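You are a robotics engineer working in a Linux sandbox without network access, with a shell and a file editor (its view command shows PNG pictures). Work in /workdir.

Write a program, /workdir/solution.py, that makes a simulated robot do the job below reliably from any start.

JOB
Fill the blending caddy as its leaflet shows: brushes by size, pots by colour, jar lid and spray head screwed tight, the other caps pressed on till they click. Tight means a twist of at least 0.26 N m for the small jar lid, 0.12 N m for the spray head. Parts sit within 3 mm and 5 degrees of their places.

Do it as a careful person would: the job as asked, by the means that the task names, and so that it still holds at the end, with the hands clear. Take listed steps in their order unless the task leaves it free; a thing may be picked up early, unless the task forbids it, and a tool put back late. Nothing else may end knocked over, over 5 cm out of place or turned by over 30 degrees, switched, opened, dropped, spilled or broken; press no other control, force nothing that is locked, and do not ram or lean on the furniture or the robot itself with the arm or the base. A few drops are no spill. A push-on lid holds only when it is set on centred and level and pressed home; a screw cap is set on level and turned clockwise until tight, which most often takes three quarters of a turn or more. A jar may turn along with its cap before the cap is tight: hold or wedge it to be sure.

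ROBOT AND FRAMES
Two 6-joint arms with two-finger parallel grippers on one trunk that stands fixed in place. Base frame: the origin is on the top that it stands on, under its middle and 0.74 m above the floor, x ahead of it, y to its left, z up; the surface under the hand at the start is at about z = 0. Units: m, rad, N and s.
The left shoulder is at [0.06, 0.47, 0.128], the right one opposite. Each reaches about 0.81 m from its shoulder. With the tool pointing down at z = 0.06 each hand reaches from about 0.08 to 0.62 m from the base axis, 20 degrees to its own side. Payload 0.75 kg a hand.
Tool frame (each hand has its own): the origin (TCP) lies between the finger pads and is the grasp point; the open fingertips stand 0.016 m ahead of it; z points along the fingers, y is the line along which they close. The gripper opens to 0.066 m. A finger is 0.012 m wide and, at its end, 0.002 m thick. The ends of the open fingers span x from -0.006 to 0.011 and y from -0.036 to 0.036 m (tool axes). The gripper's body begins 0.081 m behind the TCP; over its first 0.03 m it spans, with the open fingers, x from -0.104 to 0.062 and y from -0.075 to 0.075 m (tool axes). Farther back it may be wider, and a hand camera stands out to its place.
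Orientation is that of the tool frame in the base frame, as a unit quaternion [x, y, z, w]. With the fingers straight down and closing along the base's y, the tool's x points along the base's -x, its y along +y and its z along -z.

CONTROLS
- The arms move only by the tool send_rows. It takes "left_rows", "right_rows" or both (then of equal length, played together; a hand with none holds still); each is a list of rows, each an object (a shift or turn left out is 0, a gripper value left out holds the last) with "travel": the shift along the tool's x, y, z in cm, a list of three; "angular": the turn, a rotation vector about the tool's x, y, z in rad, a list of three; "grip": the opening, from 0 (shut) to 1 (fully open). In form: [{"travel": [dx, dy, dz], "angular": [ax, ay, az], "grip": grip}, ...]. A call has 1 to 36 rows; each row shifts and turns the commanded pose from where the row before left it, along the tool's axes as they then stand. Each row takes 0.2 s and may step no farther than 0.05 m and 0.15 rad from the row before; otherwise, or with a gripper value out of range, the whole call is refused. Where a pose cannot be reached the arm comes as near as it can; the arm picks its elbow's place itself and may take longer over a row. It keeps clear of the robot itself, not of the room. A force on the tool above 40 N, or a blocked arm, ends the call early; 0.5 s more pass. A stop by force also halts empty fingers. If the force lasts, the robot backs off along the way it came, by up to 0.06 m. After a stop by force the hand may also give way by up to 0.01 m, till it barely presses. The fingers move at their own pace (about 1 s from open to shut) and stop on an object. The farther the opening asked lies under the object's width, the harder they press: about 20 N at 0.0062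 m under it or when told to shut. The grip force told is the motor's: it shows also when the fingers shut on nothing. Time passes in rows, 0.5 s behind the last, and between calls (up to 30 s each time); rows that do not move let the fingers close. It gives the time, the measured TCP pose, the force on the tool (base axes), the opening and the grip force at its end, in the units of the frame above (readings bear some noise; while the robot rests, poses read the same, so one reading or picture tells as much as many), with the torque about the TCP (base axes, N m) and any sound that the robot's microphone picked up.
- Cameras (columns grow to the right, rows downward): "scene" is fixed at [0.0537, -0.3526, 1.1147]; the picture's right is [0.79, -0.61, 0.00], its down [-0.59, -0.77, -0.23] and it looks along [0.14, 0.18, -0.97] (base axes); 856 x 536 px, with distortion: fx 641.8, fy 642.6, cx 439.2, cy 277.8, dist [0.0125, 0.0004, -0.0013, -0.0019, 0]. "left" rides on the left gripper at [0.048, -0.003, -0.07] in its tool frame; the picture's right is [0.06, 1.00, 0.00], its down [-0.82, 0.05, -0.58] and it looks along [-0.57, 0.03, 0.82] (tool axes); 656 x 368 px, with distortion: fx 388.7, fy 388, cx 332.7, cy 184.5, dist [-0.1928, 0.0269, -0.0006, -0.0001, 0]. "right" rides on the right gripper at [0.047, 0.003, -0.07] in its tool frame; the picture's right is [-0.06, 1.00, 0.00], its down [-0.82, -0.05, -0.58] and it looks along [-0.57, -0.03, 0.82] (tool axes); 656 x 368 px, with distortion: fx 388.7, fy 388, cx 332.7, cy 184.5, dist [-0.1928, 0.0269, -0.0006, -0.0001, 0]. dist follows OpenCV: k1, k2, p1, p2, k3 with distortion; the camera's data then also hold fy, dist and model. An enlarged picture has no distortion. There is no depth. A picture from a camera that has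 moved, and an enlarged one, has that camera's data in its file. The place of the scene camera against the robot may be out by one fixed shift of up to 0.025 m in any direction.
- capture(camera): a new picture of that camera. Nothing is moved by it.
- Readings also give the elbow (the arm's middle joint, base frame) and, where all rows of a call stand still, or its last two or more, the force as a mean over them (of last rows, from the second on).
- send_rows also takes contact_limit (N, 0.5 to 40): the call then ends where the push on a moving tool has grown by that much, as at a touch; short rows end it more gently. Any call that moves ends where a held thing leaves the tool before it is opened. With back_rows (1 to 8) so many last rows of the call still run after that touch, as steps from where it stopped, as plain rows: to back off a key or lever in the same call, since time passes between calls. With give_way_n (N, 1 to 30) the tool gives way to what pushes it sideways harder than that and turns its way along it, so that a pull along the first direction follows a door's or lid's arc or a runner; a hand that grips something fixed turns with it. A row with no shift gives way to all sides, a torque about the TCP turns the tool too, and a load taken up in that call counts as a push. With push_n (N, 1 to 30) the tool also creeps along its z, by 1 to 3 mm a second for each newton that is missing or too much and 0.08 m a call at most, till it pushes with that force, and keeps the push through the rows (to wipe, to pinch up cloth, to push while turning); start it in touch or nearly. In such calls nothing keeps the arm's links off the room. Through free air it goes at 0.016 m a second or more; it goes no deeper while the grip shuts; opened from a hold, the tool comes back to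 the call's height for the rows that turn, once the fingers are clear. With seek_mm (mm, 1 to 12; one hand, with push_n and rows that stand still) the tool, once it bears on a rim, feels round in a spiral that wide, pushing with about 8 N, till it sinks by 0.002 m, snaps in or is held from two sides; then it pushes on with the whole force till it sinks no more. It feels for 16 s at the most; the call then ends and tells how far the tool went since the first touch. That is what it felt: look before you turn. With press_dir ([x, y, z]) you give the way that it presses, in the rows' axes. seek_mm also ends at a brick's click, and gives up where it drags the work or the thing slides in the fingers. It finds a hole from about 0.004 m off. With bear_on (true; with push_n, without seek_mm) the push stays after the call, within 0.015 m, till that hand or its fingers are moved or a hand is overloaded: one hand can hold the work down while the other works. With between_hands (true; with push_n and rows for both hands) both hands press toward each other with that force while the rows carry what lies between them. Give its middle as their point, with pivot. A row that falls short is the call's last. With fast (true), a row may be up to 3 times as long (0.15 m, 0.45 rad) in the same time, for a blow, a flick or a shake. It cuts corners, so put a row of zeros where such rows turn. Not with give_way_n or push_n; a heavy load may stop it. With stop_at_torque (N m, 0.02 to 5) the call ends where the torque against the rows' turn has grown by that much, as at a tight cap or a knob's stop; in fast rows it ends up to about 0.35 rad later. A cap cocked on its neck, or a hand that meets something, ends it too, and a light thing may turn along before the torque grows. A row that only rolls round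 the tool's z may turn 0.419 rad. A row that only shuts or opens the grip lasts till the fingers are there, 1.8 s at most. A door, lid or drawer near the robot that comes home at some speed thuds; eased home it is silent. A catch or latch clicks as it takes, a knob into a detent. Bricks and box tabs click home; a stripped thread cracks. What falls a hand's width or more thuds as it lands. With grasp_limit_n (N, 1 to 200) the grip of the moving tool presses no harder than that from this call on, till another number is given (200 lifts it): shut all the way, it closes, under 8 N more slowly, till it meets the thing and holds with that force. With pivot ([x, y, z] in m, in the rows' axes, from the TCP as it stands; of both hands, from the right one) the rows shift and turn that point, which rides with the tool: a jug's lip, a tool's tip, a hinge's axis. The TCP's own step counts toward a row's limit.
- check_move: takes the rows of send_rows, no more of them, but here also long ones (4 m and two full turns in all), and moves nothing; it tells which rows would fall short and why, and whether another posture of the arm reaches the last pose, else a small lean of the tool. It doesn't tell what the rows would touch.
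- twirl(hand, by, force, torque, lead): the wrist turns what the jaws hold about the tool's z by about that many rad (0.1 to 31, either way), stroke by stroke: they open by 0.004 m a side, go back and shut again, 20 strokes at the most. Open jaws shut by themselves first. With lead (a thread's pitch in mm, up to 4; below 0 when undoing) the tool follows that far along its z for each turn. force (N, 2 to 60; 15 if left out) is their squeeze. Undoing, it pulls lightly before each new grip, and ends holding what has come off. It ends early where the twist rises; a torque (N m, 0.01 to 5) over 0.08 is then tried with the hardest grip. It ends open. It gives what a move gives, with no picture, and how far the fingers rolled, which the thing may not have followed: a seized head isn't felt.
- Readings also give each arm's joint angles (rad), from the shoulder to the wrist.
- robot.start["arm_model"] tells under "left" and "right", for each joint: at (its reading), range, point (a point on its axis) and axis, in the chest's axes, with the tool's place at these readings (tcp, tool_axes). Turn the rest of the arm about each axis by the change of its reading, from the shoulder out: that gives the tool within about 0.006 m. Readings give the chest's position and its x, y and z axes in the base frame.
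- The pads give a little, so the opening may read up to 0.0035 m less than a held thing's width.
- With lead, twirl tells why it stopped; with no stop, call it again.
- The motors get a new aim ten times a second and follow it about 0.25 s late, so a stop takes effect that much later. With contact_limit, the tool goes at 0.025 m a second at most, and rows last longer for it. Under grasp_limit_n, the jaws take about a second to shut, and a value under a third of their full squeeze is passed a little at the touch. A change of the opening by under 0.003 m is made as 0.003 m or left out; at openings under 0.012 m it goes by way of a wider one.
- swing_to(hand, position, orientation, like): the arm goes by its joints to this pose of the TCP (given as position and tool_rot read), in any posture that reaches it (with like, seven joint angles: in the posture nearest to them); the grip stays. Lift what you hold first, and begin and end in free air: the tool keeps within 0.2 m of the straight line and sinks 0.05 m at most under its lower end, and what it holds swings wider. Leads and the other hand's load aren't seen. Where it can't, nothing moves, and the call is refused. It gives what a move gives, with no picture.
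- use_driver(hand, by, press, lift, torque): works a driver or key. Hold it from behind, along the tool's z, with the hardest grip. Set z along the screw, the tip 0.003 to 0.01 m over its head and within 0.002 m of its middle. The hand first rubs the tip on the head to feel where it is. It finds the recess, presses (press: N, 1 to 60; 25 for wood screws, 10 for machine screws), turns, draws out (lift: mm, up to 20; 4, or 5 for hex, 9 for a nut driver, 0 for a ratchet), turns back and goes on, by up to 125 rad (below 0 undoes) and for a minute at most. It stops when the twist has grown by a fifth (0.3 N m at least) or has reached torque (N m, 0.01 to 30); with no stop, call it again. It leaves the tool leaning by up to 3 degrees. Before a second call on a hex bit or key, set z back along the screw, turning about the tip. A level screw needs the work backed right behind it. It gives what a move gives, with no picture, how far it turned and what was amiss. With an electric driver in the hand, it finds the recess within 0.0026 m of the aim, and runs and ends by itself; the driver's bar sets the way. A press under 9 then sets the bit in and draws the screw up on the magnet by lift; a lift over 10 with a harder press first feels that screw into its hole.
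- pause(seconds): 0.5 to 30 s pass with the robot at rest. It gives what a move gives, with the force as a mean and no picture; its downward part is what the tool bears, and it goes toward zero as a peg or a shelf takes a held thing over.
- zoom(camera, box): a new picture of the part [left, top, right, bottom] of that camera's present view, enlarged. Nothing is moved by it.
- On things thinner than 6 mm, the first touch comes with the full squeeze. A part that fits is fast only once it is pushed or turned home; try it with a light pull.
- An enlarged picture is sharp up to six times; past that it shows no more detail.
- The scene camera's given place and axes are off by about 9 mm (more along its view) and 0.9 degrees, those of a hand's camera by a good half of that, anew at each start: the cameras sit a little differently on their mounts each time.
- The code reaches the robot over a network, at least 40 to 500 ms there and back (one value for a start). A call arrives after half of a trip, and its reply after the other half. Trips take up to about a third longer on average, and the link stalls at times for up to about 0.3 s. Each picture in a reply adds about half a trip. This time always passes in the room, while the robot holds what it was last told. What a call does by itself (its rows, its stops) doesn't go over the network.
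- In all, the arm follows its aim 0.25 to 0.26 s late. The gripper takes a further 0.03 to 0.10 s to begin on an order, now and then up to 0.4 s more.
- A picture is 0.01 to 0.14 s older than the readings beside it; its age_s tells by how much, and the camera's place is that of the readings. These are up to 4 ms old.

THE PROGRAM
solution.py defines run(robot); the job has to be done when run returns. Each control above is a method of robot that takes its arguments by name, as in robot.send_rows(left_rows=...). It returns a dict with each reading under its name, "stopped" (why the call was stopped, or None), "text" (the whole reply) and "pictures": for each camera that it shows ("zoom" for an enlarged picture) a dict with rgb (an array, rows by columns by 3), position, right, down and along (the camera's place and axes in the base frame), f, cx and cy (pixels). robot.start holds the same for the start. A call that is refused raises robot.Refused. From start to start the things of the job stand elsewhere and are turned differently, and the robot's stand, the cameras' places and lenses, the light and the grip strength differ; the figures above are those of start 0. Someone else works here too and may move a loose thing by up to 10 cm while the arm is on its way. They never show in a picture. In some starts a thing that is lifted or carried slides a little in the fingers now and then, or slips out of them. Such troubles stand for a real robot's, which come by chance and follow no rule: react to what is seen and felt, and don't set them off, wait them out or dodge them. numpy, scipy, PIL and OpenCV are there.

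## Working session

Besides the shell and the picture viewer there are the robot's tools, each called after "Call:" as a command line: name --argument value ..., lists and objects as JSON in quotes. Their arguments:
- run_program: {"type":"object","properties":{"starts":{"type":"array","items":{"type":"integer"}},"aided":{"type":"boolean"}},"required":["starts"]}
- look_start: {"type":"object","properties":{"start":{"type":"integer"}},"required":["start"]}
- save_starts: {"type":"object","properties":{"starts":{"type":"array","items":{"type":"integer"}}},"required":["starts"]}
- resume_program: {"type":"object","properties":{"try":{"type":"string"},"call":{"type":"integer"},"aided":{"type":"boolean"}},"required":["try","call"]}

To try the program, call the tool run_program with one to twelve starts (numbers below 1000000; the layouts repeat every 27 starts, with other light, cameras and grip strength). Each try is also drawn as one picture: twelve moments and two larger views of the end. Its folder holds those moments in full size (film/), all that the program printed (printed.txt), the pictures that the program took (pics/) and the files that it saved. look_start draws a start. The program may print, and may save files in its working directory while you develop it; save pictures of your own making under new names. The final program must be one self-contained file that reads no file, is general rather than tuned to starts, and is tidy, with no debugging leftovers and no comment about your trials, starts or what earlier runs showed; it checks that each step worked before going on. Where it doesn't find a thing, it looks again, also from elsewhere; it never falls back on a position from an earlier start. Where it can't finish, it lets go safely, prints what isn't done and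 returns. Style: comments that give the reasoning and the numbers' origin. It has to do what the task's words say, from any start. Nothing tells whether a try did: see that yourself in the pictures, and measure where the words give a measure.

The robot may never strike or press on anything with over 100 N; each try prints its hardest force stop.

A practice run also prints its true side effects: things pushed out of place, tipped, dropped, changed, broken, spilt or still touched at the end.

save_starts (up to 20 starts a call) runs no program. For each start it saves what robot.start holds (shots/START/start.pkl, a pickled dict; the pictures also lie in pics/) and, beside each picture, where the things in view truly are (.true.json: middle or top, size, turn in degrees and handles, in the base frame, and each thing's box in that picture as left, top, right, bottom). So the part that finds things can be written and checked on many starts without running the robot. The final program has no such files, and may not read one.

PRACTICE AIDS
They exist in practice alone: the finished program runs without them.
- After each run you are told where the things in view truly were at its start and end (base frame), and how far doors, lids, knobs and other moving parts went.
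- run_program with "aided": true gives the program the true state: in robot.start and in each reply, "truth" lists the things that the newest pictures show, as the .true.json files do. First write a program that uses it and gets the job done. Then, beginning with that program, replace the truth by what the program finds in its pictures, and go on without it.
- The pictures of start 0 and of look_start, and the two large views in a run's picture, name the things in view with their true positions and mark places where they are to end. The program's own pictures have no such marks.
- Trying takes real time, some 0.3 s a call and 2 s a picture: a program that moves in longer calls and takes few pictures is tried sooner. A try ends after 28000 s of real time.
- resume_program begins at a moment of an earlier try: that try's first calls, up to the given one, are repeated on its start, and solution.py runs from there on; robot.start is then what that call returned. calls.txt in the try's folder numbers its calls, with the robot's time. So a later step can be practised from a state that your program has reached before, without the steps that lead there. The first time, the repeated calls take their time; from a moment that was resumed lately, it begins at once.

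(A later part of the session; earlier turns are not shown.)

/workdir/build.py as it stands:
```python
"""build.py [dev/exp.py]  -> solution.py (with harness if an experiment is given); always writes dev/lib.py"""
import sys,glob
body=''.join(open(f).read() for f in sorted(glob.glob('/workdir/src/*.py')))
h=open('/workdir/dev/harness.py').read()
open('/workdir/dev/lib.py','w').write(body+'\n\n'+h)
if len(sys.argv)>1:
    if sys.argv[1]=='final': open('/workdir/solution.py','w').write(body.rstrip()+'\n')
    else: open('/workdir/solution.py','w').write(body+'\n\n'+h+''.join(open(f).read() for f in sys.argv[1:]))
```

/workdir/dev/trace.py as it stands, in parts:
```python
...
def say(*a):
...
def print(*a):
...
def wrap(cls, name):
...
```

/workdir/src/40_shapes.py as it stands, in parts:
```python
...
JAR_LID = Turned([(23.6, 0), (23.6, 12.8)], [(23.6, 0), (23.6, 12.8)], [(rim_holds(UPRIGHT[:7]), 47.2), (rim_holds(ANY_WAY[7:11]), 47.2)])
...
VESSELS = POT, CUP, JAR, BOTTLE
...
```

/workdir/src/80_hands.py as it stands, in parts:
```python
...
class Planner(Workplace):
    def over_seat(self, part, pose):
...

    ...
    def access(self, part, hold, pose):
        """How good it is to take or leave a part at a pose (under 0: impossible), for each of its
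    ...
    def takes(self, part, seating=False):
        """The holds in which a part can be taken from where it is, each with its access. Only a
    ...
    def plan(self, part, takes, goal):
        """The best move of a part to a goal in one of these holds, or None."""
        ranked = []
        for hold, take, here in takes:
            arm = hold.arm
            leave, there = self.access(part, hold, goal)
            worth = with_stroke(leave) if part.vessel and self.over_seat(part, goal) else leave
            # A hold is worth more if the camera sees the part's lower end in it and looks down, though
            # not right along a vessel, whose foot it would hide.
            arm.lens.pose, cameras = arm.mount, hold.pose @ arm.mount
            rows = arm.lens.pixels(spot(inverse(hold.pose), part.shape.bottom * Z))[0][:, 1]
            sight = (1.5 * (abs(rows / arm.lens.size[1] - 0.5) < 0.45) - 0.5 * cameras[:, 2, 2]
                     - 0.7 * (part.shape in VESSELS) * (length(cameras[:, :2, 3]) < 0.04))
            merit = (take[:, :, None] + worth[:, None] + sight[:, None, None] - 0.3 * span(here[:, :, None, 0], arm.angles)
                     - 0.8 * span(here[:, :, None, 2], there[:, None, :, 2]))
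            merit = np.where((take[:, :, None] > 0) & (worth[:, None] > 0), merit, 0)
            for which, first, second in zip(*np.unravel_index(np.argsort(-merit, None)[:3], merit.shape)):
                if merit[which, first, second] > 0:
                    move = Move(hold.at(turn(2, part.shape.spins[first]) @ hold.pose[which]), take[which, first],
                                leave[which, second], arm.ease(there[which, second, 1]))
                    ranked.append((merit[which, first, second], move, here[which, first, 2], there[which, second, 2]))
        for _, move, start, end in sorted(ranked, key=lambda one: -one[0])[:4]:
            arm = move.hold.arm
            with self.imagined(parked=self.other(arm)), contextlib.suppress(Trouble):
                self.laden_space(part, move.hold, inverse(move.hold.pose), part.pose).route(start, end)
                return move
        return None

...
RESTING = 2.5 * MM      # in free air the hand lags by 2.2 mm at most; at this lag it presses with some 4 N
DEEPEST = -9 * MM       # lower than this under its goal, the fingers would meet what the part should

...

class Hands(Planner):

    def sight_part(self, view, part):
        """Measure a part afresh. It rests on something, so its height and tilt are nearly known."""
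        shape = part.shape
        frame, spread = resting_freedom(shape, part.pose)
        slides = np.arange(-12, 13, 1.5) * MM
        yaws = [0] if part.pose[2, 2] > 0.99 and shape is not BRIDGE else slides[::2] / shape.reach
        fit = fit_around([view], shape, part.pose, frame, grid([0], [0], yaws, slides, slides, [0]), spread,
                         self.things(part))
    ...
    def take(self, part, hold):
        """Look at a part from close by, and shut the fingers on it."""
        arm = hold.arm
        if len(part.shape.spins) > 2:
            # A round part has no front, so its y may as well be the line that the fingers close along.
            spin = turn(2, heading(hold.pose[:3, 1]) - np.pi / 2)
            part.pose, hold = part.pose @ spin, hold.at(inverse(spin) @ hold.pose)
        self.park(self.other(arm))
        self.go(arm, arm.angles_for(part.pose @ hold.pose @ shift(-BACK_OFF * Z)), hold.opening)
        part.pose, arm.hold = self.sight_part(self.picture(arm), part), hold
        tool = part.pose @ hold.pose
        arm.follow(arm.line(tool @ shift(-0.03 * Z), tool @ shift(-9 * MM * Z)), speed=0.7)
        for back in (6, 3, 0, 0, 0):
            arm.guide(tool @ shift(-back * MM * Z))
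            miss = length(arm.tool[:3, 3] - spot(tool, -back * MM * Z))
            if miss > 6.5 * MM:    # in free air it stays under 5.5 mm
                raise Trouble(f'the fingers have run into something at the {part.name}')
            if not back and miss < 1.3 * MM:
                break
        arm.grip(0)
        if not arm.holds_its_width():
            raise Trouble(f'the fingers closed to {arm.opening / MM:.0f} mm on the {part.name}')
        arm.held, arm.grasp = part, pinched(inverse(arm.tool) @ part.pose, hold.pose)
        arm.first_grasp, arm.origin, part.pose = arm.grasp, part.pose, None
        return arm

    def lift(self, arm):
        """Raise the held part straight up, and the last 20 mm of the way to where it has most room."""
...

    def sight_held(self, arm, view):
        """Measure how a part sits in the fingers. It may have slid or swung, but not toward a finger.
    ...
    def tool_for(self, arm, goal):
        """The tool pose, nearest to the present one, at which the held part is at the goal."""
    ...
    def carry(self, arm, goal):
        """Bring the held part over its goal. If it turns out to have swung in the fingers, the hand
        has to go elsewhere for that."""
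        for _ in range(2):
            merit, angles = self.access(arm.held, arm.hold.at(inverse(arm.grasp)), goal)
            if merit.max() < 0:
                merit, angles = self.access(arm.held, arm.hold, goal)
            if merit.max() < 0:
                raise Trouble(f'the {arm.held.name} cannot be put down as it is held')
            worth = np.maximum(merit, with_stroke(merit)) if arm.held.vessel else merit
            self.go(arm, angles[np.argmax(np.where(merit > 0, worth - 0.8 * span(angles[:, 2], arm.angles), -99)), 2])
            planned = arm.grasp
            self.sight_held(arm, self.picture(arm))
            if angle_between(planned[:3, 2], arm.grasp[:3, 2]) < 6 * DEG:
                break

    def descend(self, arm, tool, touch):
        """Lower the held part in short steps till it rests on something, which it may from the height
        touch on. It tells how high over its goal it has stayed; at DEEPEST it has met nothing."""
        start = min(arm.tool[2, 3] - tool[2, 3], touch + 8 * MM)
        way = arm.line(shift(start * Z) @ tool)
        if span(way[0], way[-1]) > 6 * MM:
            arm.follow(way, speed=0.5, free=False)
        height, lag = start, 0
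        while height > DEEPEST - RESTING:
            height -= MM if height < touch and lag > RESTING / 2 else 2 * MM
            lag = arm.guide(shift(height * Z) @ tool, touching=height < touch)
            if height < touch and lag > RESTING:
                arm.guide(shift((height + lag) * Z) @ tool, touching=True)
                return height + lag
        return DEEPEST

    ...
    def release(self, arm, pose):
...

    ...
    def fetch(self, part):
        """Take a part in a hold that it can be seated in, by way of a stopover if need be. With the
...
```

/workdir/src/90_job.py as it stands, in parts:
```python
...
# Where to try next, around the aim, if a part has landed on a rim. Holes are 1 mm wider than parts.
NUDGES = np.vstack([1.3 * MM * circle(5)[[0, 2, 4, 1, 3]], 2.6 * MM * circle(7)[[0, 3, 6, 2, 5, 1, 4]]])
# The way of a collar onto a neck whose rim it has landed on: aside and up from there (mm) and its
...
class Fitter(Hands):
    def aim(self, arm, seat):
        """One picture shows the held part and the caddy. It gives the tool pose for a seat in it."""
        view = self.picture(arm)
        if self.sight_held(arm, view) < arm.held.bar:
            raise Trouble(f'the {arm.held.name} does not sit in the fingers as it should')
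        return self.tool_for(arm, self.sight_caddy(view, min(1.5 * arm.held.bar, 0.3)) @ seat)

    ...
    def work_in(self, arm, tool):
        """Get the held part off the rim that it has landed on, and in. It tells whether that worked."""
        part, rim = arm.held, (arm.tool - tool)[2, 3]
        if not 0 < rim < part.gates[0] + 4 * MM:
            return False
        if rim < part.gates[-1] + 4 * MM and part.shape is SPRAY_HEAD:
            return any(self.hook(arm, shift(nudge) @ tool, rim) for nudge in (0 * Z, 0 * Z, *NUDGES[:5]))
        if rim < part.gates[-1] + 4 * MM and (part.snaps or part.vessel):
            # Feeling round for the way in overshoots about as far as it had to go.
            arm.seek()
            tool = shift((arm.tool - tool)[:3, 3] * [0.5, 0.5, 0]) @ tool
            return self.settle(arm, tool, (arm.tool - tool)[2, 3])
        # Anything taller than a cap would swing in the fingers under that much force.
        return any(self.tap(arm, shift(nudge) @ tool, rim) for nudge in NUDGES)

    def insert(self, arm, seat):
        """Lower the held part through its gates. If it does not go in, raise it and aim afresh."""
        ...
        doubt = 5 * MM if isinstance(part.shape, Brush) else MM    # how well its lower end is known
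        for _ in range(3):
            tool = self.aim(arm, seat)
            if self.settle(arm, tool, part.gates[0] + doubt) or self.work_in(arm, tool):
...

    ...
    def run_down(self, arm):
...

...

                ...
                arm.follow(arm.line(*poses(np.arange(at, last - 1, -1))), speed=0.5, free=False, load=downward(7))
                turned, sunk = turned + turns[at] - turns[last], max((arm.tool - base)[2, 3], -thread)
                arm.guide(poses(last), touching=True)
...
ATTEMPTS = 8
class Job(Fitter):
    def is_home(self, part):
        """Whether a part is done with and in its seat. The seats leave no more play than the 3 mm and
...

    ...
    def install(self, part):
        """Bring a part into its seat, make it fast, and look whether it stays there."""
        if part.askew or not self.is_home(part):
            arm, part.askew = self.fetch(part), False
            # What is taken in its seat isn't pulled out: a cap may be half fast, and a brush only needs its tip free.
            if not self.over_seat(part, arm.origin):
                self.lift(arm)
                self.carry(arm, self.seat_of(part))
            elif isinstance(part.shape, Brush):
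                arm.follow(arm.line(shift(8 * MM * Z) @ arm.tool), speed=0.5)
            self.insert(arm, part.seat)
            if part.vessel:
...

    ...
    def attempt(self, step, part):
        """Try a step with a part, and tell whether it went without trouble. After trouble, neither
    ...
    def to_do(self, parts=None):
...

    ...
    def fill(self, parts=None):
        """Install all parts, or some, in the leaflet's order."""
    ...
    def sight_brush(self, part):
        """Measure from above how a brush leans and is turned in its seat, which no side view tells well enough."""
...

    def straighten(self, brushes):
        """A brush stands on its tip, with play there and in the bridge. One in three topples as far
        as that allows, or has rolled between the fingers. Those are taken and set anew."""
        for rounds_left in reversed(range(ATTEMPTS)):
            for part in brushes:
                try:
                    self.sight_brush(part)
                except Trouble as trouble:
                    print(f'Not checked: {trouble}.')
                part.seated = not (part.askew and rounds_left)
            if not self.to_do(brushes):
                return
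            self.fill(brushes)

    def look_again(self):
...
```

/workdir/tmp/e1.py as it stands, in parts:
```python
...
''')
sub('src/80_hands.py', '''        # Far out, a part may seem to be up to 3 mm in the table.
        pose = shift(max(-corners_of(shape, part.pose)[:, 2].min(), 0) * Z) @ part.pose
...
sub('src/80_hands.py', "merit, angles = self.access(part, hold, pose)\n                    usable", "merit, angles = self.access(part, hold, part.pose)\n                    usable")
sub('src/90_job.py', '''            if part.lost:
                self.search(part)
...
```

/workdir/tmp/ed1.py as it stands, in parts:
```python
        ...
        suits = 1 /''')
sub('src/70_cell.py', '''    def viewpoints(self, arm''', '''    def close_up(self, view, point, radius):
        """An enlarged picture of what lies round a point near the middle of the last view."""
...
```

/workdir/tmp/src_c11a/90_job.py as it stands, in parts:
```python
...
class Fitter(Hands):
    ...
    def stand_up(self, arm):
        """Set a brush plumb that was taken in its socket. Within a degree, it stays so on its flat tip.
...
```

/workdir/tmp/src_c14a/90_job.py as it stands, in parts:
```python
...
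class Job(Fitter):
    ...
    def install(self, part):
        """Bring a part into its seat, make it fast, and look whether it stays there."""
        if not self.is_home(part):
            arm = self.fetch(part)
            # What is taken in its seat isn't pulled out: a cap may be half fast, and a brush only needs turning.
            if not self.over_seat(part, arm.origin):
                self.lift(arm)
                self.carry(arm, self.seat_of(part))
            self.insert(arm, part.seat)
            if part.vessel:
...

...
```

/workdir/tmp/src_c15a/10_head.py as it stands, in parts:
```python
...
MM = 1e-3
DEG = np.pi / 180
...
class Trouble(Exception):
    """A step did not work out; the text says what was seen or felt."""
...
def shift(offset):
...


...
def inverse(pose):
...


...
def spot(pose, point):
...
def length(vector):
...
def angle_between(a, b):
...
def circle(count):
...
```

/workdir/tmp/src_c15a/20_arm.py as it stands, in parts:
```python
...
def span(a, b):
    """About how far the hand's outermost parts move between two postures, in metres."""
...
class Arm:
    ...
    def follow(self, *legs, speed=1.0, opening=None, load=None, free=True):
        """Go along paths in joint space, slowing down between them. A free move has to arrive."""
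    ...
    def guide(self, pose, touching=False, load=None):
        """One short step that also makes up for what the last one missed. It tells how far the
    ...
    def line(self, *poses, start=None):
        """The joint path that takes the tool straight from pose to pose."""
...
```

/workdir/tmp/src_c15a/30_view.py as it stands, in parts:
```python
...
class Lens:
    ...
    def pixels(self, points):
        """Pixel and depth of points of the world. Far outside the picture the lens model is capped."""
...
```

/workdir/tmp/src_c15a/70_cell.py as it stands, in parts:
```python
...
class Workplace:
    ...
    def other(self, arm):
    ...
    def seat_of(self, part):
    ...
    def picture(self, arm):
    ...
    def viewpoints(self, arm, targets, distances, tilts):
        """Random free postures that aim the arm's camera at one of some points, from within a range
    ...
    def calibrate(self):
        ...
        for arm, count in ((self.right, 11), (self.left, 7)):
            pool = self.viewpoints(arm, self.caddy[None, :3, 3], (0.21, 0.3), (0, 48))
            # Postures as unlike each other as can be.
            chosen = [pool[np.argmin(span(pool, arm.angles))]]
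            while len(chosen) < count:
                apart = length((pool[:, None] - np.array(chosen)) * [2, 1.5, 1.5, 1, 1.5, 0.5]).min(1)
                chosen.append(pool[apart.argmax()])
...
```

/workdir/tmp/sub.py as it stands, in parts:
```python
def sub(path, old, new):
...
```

View /workdir/tmp/m.png

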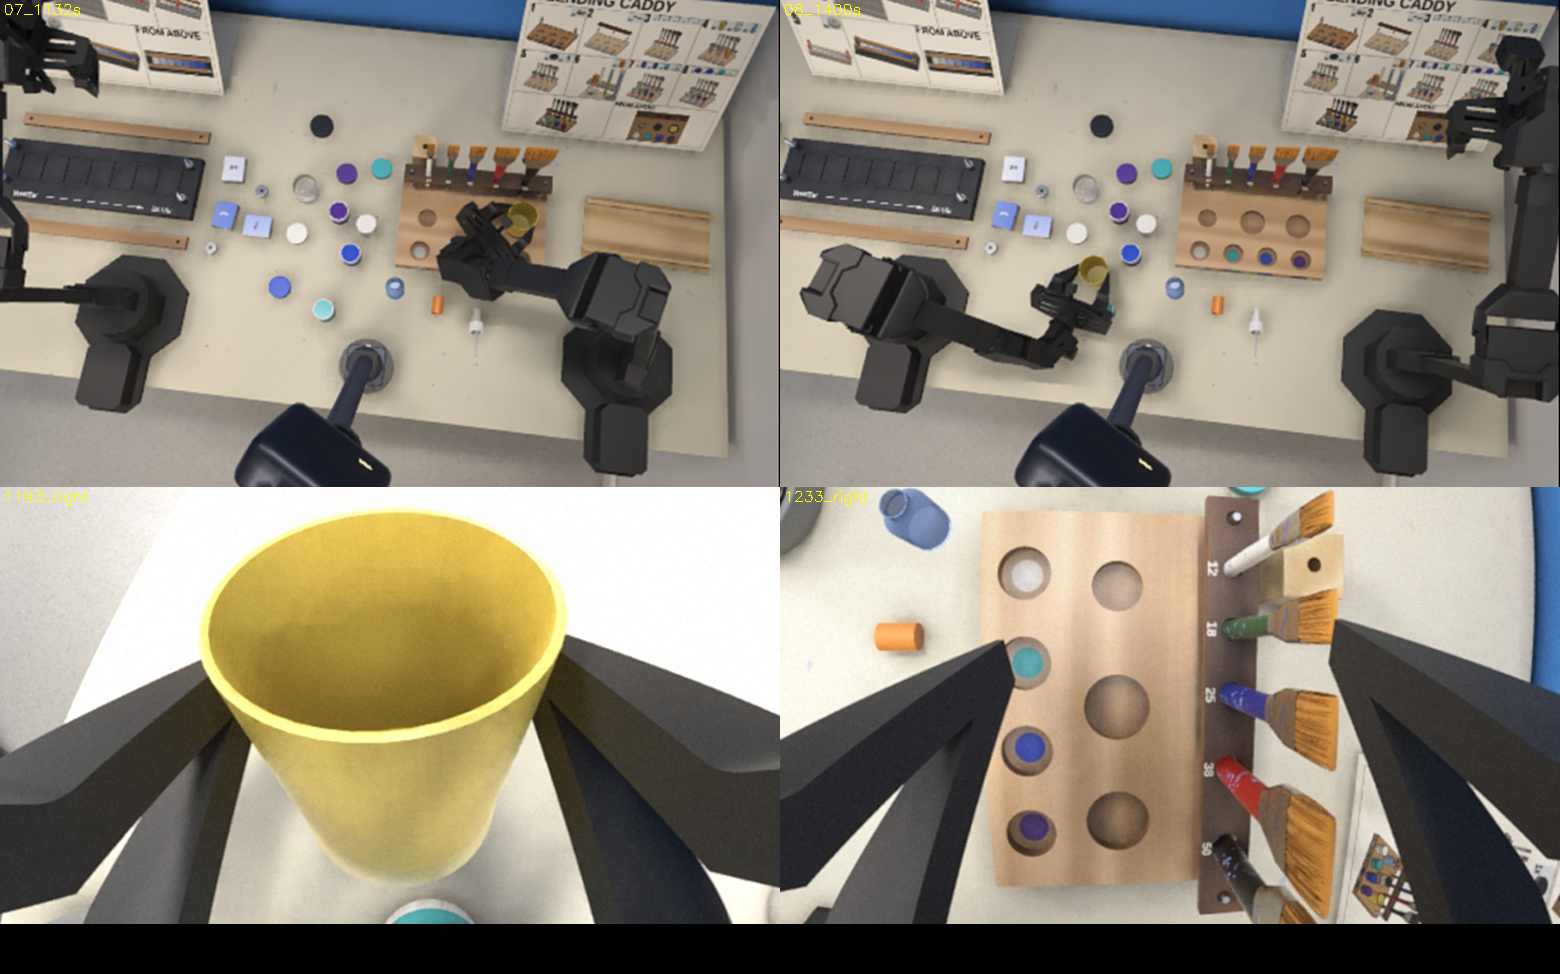

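```bash
cd /workdir/tmp; cat > e2.py <<'E'
from sub import sub
import os; os.chdir('/workdir')
# A
sub('src/70_cell.py', '''            pool = self.viewpoints(arm, self.caddy[None, :3, 3], (0.21, 0.3), (0, 48))
            # Postures as unlike each other as can be.
            chosen = [pool[np.argmin(span(pool, arm.angles))]]
            while len(chosen) < count:
''', '''            for distance, tilt in ((0.3, 48), (0.34, 54), (0.38, 58), (0.46, 66)):    # from as near as the arm gets
                pool = self.viewpoints(arm, self.caddy[None, :3, 3], (0.21, distance), (0, tilt))
                if len(pool) > 2 * count:
                    break
            # Postures as unlike each other as can be.
            chosen = list(pool[np.argsort(span(pool, arm.angles))[:1]])
            while len(chosen) < min(count, len(pool)):
''')
# C, D: holds
sub('src/80_hands.py', '''            # A hold is worth more if the camera sees the part's lower end in it and looks down, though
            # not right along a vessel, whose foot it would hide.
            arm.lens.pose, cameras = arm.mount, hold.pose @ arm.mount
            rows = arm.lens.pixels(spot(inverse(hold.pose), part.shape.bottom * Z))[0][:, 1]
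            sight = (1.5 * (abs(rows / arm.lens.size[1] - 0.5) < 0.45) - 0.5 * cameras[:, 2, 2]
                     - 0.7 * (part.shape in VESSELS) * (length(cameras[:, :2, 3]) < 0.04))
''', '''            # A hold is worth more if the camera sees the part's lower end in it and looks down, though
            # not right along a vessel, since it could not tell how that tilts.
            arm.lens.pose, cameras = arm.mount, hold.pose @ arm.mount
            rows = arm.lens.pixels(spot(inverse(hold.pose), part.shape.bottom * Z))[0][:, 1]
            sight = 1.5 * (abs(rows / arm.lens.size[1] - 0.5) < 0.45) - 0.5 * cameras[:, 2, 2]
            if part.shape in (*VESSELS, JAR_LID):
                take = take * np.where(length(cameras[:, None, :2, 3]) < 0.04, 0.8, 1)
''')
sub('src/80_hands.py', '''            if merit.max() < 0:
                merit, angles = self.access(arm.held, arm.hold, goal)
''', '''            if merit.max() < 0 and not swung(arm.first_grasp, arm.grasp):
                merit, angles = self.access(arm.held, arm.hold, goal)
''')
sub('src/80_hands.py', '''            if angle_between(planned[:3, 2], arm.grasp[:3, 2]) < 6 * DEG:
                break
''', '''            if not swung(planned, arm.grasp):
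                return
        raise Trouble(f'the {arm.held.name} keeps swinging in the fingers')
''')
sub('src/80_hands.py', "        for _ in range(2):\n            merit, angles = self.access(arm.held, arm.hold.at", "        for _ in range(3):\n            merit, angles = self.access(arm.held, arm.hold.at")
sub('src/80_hands.py', '''class Hands(Planner):
''', '''def swung(before, after):
    """Whether two grasps differ so much that room for the hand in one doesn't mean room in the other."""
    return angle_between(before[:3, 2], after[:3, 2]) > 6 * DEG


class Hands(Planner):
''')
sub('src/80_hands.py', '''            if height < touch and lag > RESTING:
''', '''            if lag > (RESTING if height < touch else STRAYING):
''')
sub('src/80_hands.py', '''            if miss > 6.5 * MM:    # in free air it stays under 5.5 mm
''', '''            if miss > STRAYING:
''')
sub('src/80_hands.py', '''DEEPEST = -9 * MM ''', '''STRAYING = 6.5 * MM     # on the first short steps after a long move it misses by 5.5 mm at most
DEEPEST = -9 * MM ''')
sub('src/90_job.py', '''        view = self.picture(arm)
        if self.sight_held(arm, view) < arm.held.bar:
            raise''', '''        view, before = self.picture(arm), arm.grasp
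        if self.sight_held(arm, view) < arm.held.bar or swung(before, arm.grasp):
            raise''')
sub('src/90_job.py', "max((arm.tool - base)[2, 3], -thread)", "np.clip((arm.tool - base)[2, 3], -thread, 0)")
sub('src/90_job.py', "NUDGES = np.vstack([1.3 * MM * circle(5)[[0, 2, 4, 1, 3]], 2.6 * MM * circle(7)[[0, 3, 6, 2, 5, 1, 4]]])",
 "NUDGES = np.vstack([1.3 * MM * circle(4)[[0, 2, 1, 3]], 2.6 * MM * circle(8)[[1, 5, 3, 7]]])")
sub('src/90_job.py', "(0 * Z, 0 * Z, *NUDGES[:5])", "(0 * Z, 0 * Z, *NUDGES[:4])")
# B
sub('src/90_job.py', '''        if part.askew or not self.is_home(part):
            arm, part.askew = self.fetch(part), False
            # What is taken in its seat isn't pulled out: a cap may be half fast, and a brush only needs its tip free.
            if not self.over_seat(part, arm.origin):
                self.lift(arm)
                self.carry(arm, self.seat_of(part))
            elif isinstance(part.shape, Brush):
                arm.follow(arm.line(shift(8 * MM * Z) @ arm.tool), speed=0.5)
''', '''        if not self.is_home(part):
            arm = self.fetch(part)
            # What is taken in its seat isn't pulled out: a cap may be half fast.
            if not self.over_seat(part, arm.origin):
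                self.lift(arm)
                self.carry(arm, self.seat_of(part))
''')
sub('src/90_job.py', '''    def straighten(self, brushes):
        """A brush stands on its tip, with play there and in the bridge. One in three topples as far
        as that allows, or has rolled between the fingers. Those are taken and set anew."""
        for rounds_left in reversed(range(ATTEMPTS)):
            for part in brushes:
                try:
                    self.sight_brush(part)
                except Trouble as trouble:
                    print(f'Not checked: {trouble}.')
                part.seated = not (part.askew and rounds_left)
            if not self.to_do(brushes):
                return
            self.fill(brushes)
''', '''    def stand_up(self, part):
        """Undo the lean and the turn of a brush as they were seen from above. Aiming at the seat from
        the side would be some mm off along the line of sight, and push the bridge against the others."""
        off = inverse(self.seat_of(part)) @ part.pose
        move = self.plan(part, self.takes(part, True), self.seat_of(part))
        if move is None:
            return
        arm = self.take(part, move.hold)
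        tool = self.tool_for(arm, arm.origin @ inverse(off))
        for pose in (arm.tool, tool, tool):
            arm.guide(shift(4 * MM * Z) @ pose)
        self.descend(arm, tool, 4 * MM)
        self.release(arm, self.seat_of(part))

    def straighten(self, brushes):
        """A brush stands on its tip, with play there and in the bridge. One in three topples as far
        as that allows, or has rolled between the fingers. Those are set anew."""
        for rounds_left in reversed(range(ATTEMPTS)):
            for part in brushes:
                try:
                    self.sight_brush(part)
                except Trouble as trouble:
                    print(f'Not checked: {trouble}.')
            askew = [part for part in brushes if part.askew]
            if not askew or not rounds_left:
                return
            for part in askew:
                part.askew, part.seated = False, self.attempt(self.stand_up, part)
                self.fill(brushes)
''')
E
python3 e2.py; cd ..; grep -n "class Caddy" -A32 src/40_shapes.py | cut -c1-170; grep -n "VESSELS" src/40_shapes.py
```

```text
247:class Caddy:
248-    """The caddy's frame lies under its middle: x along the rows, y from the pots to the brushes."""
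249-
250-    TOP, FLOOR, slack = 25.6 * MM, 12 * MM, 0
251-    HALF = np.array([145, 97, 12.8]) * MM
252-    # x, y and radius of each part's hole, as the leaflet assigns them
253-    HOLES = {name: np.array(hole) * MM for name, hole in {
254-        'white pot': (-99, -65, 20), 'teal pot': (-33, -65, 20),
255-        'blue pot': (33, -65, 20), 'purple pot': (99, -65, 20),
256-        'bottle': (-90, 3, 19), 'jar': (0, 3, 25), 'cup': (90, 3, 25),
257-        'white brush': (-95, 75, 5.7), 'green brush': (-57, 75, 5.7), 'blue brush': (-15, 75, 5.7),
258-        'red brush': (34, 75, 5.7), 'black brush': (90, 75, 5.7)}.items()}
259-    POSTS = np.array([[-128, 75, 0], [128, 75, 0]]) * MM
260-    SHOULDER, PIN_TOP = 74 * MM, 89.5 * MM
261-
262-    def __init__(self):
263-        # A dark hole looks 0.33 mm smaller in radius than it is.
264-        pieces = [ring_edge([x, y, self.TOP], radius - 0.33 * MM, 1, 3 * MM) for x, y, radius in self.HOLES.values()]
265-        self.outline = Edges(pieces + frame_edges(*self.HALF[:2], self.TOP, 10 * MM))
266-        self.bulk = [Solid(shift(self.HALF * Z), self.HALF)] + [
267-            rod(post + low * Z, post + high * Z, radius) for post in self.POSTS
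268-            for low, high, radius in ((self.TOP, self.SHOULDER, 8 * MM), (self.SHOULDER, self.PIN_TOP, 4 * MM))]
269-
270-    def edges(self, eye):
271-        return self.outline
272-
273-
274-class Bridge:
275-    """Its frame lies under its middle, and on the caddy it is turned like the caddy's."""
276-
277-    HALF = np.array([142, 17, 5]) * MM
278-    HOLES = np.array([(-128, 4.8), (-95, 6.2), (-57, 7.2), (-15, 8.2), (34, 9.2), (90, 10.2), (128, 4.8)]) * MM
279-    spins, bottom, top, radius, reach, slack = np.zeros(1), 0, 10 * MM, 143 * MM, 143 * MM, 0
354:VESSELS = POT, CUP, JAR, BOTTLE
```

```bash
cd /workdir; cat > dev/e17.py <<'E'
_fill = Job.fill
def fill(w, parts=None):
    if parts is None: raise Trouble('enough')
    _fill(w, parts)
Job.fill = fill
Job.stage = lambda w, part: None
E
cat >> dev/trace.py <<'E'
@wrap(Job, 'stand_up')
def _(f, w, part):
    say('== up', part.name); f(w, part)
E
python3 build.py dev/trace.py dev/e17.py; cd tmp; OMP_NUM_THREADS=1 python3 dry.py 2 9 | cut -c1-600
```

```text
2 cpu 47 mv 706 overcap:r-80>S bridge:r0(3) | | spray head:l-90w4>S spray head:l70(5) | blue brush:r-65g[3]
9 cpu 43 mv 636 black brush:r-55>S blue brush:r-75>S | | jar lid:l30>S spray head:r-60(2)[5] | red brush:r-65g[2]
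```

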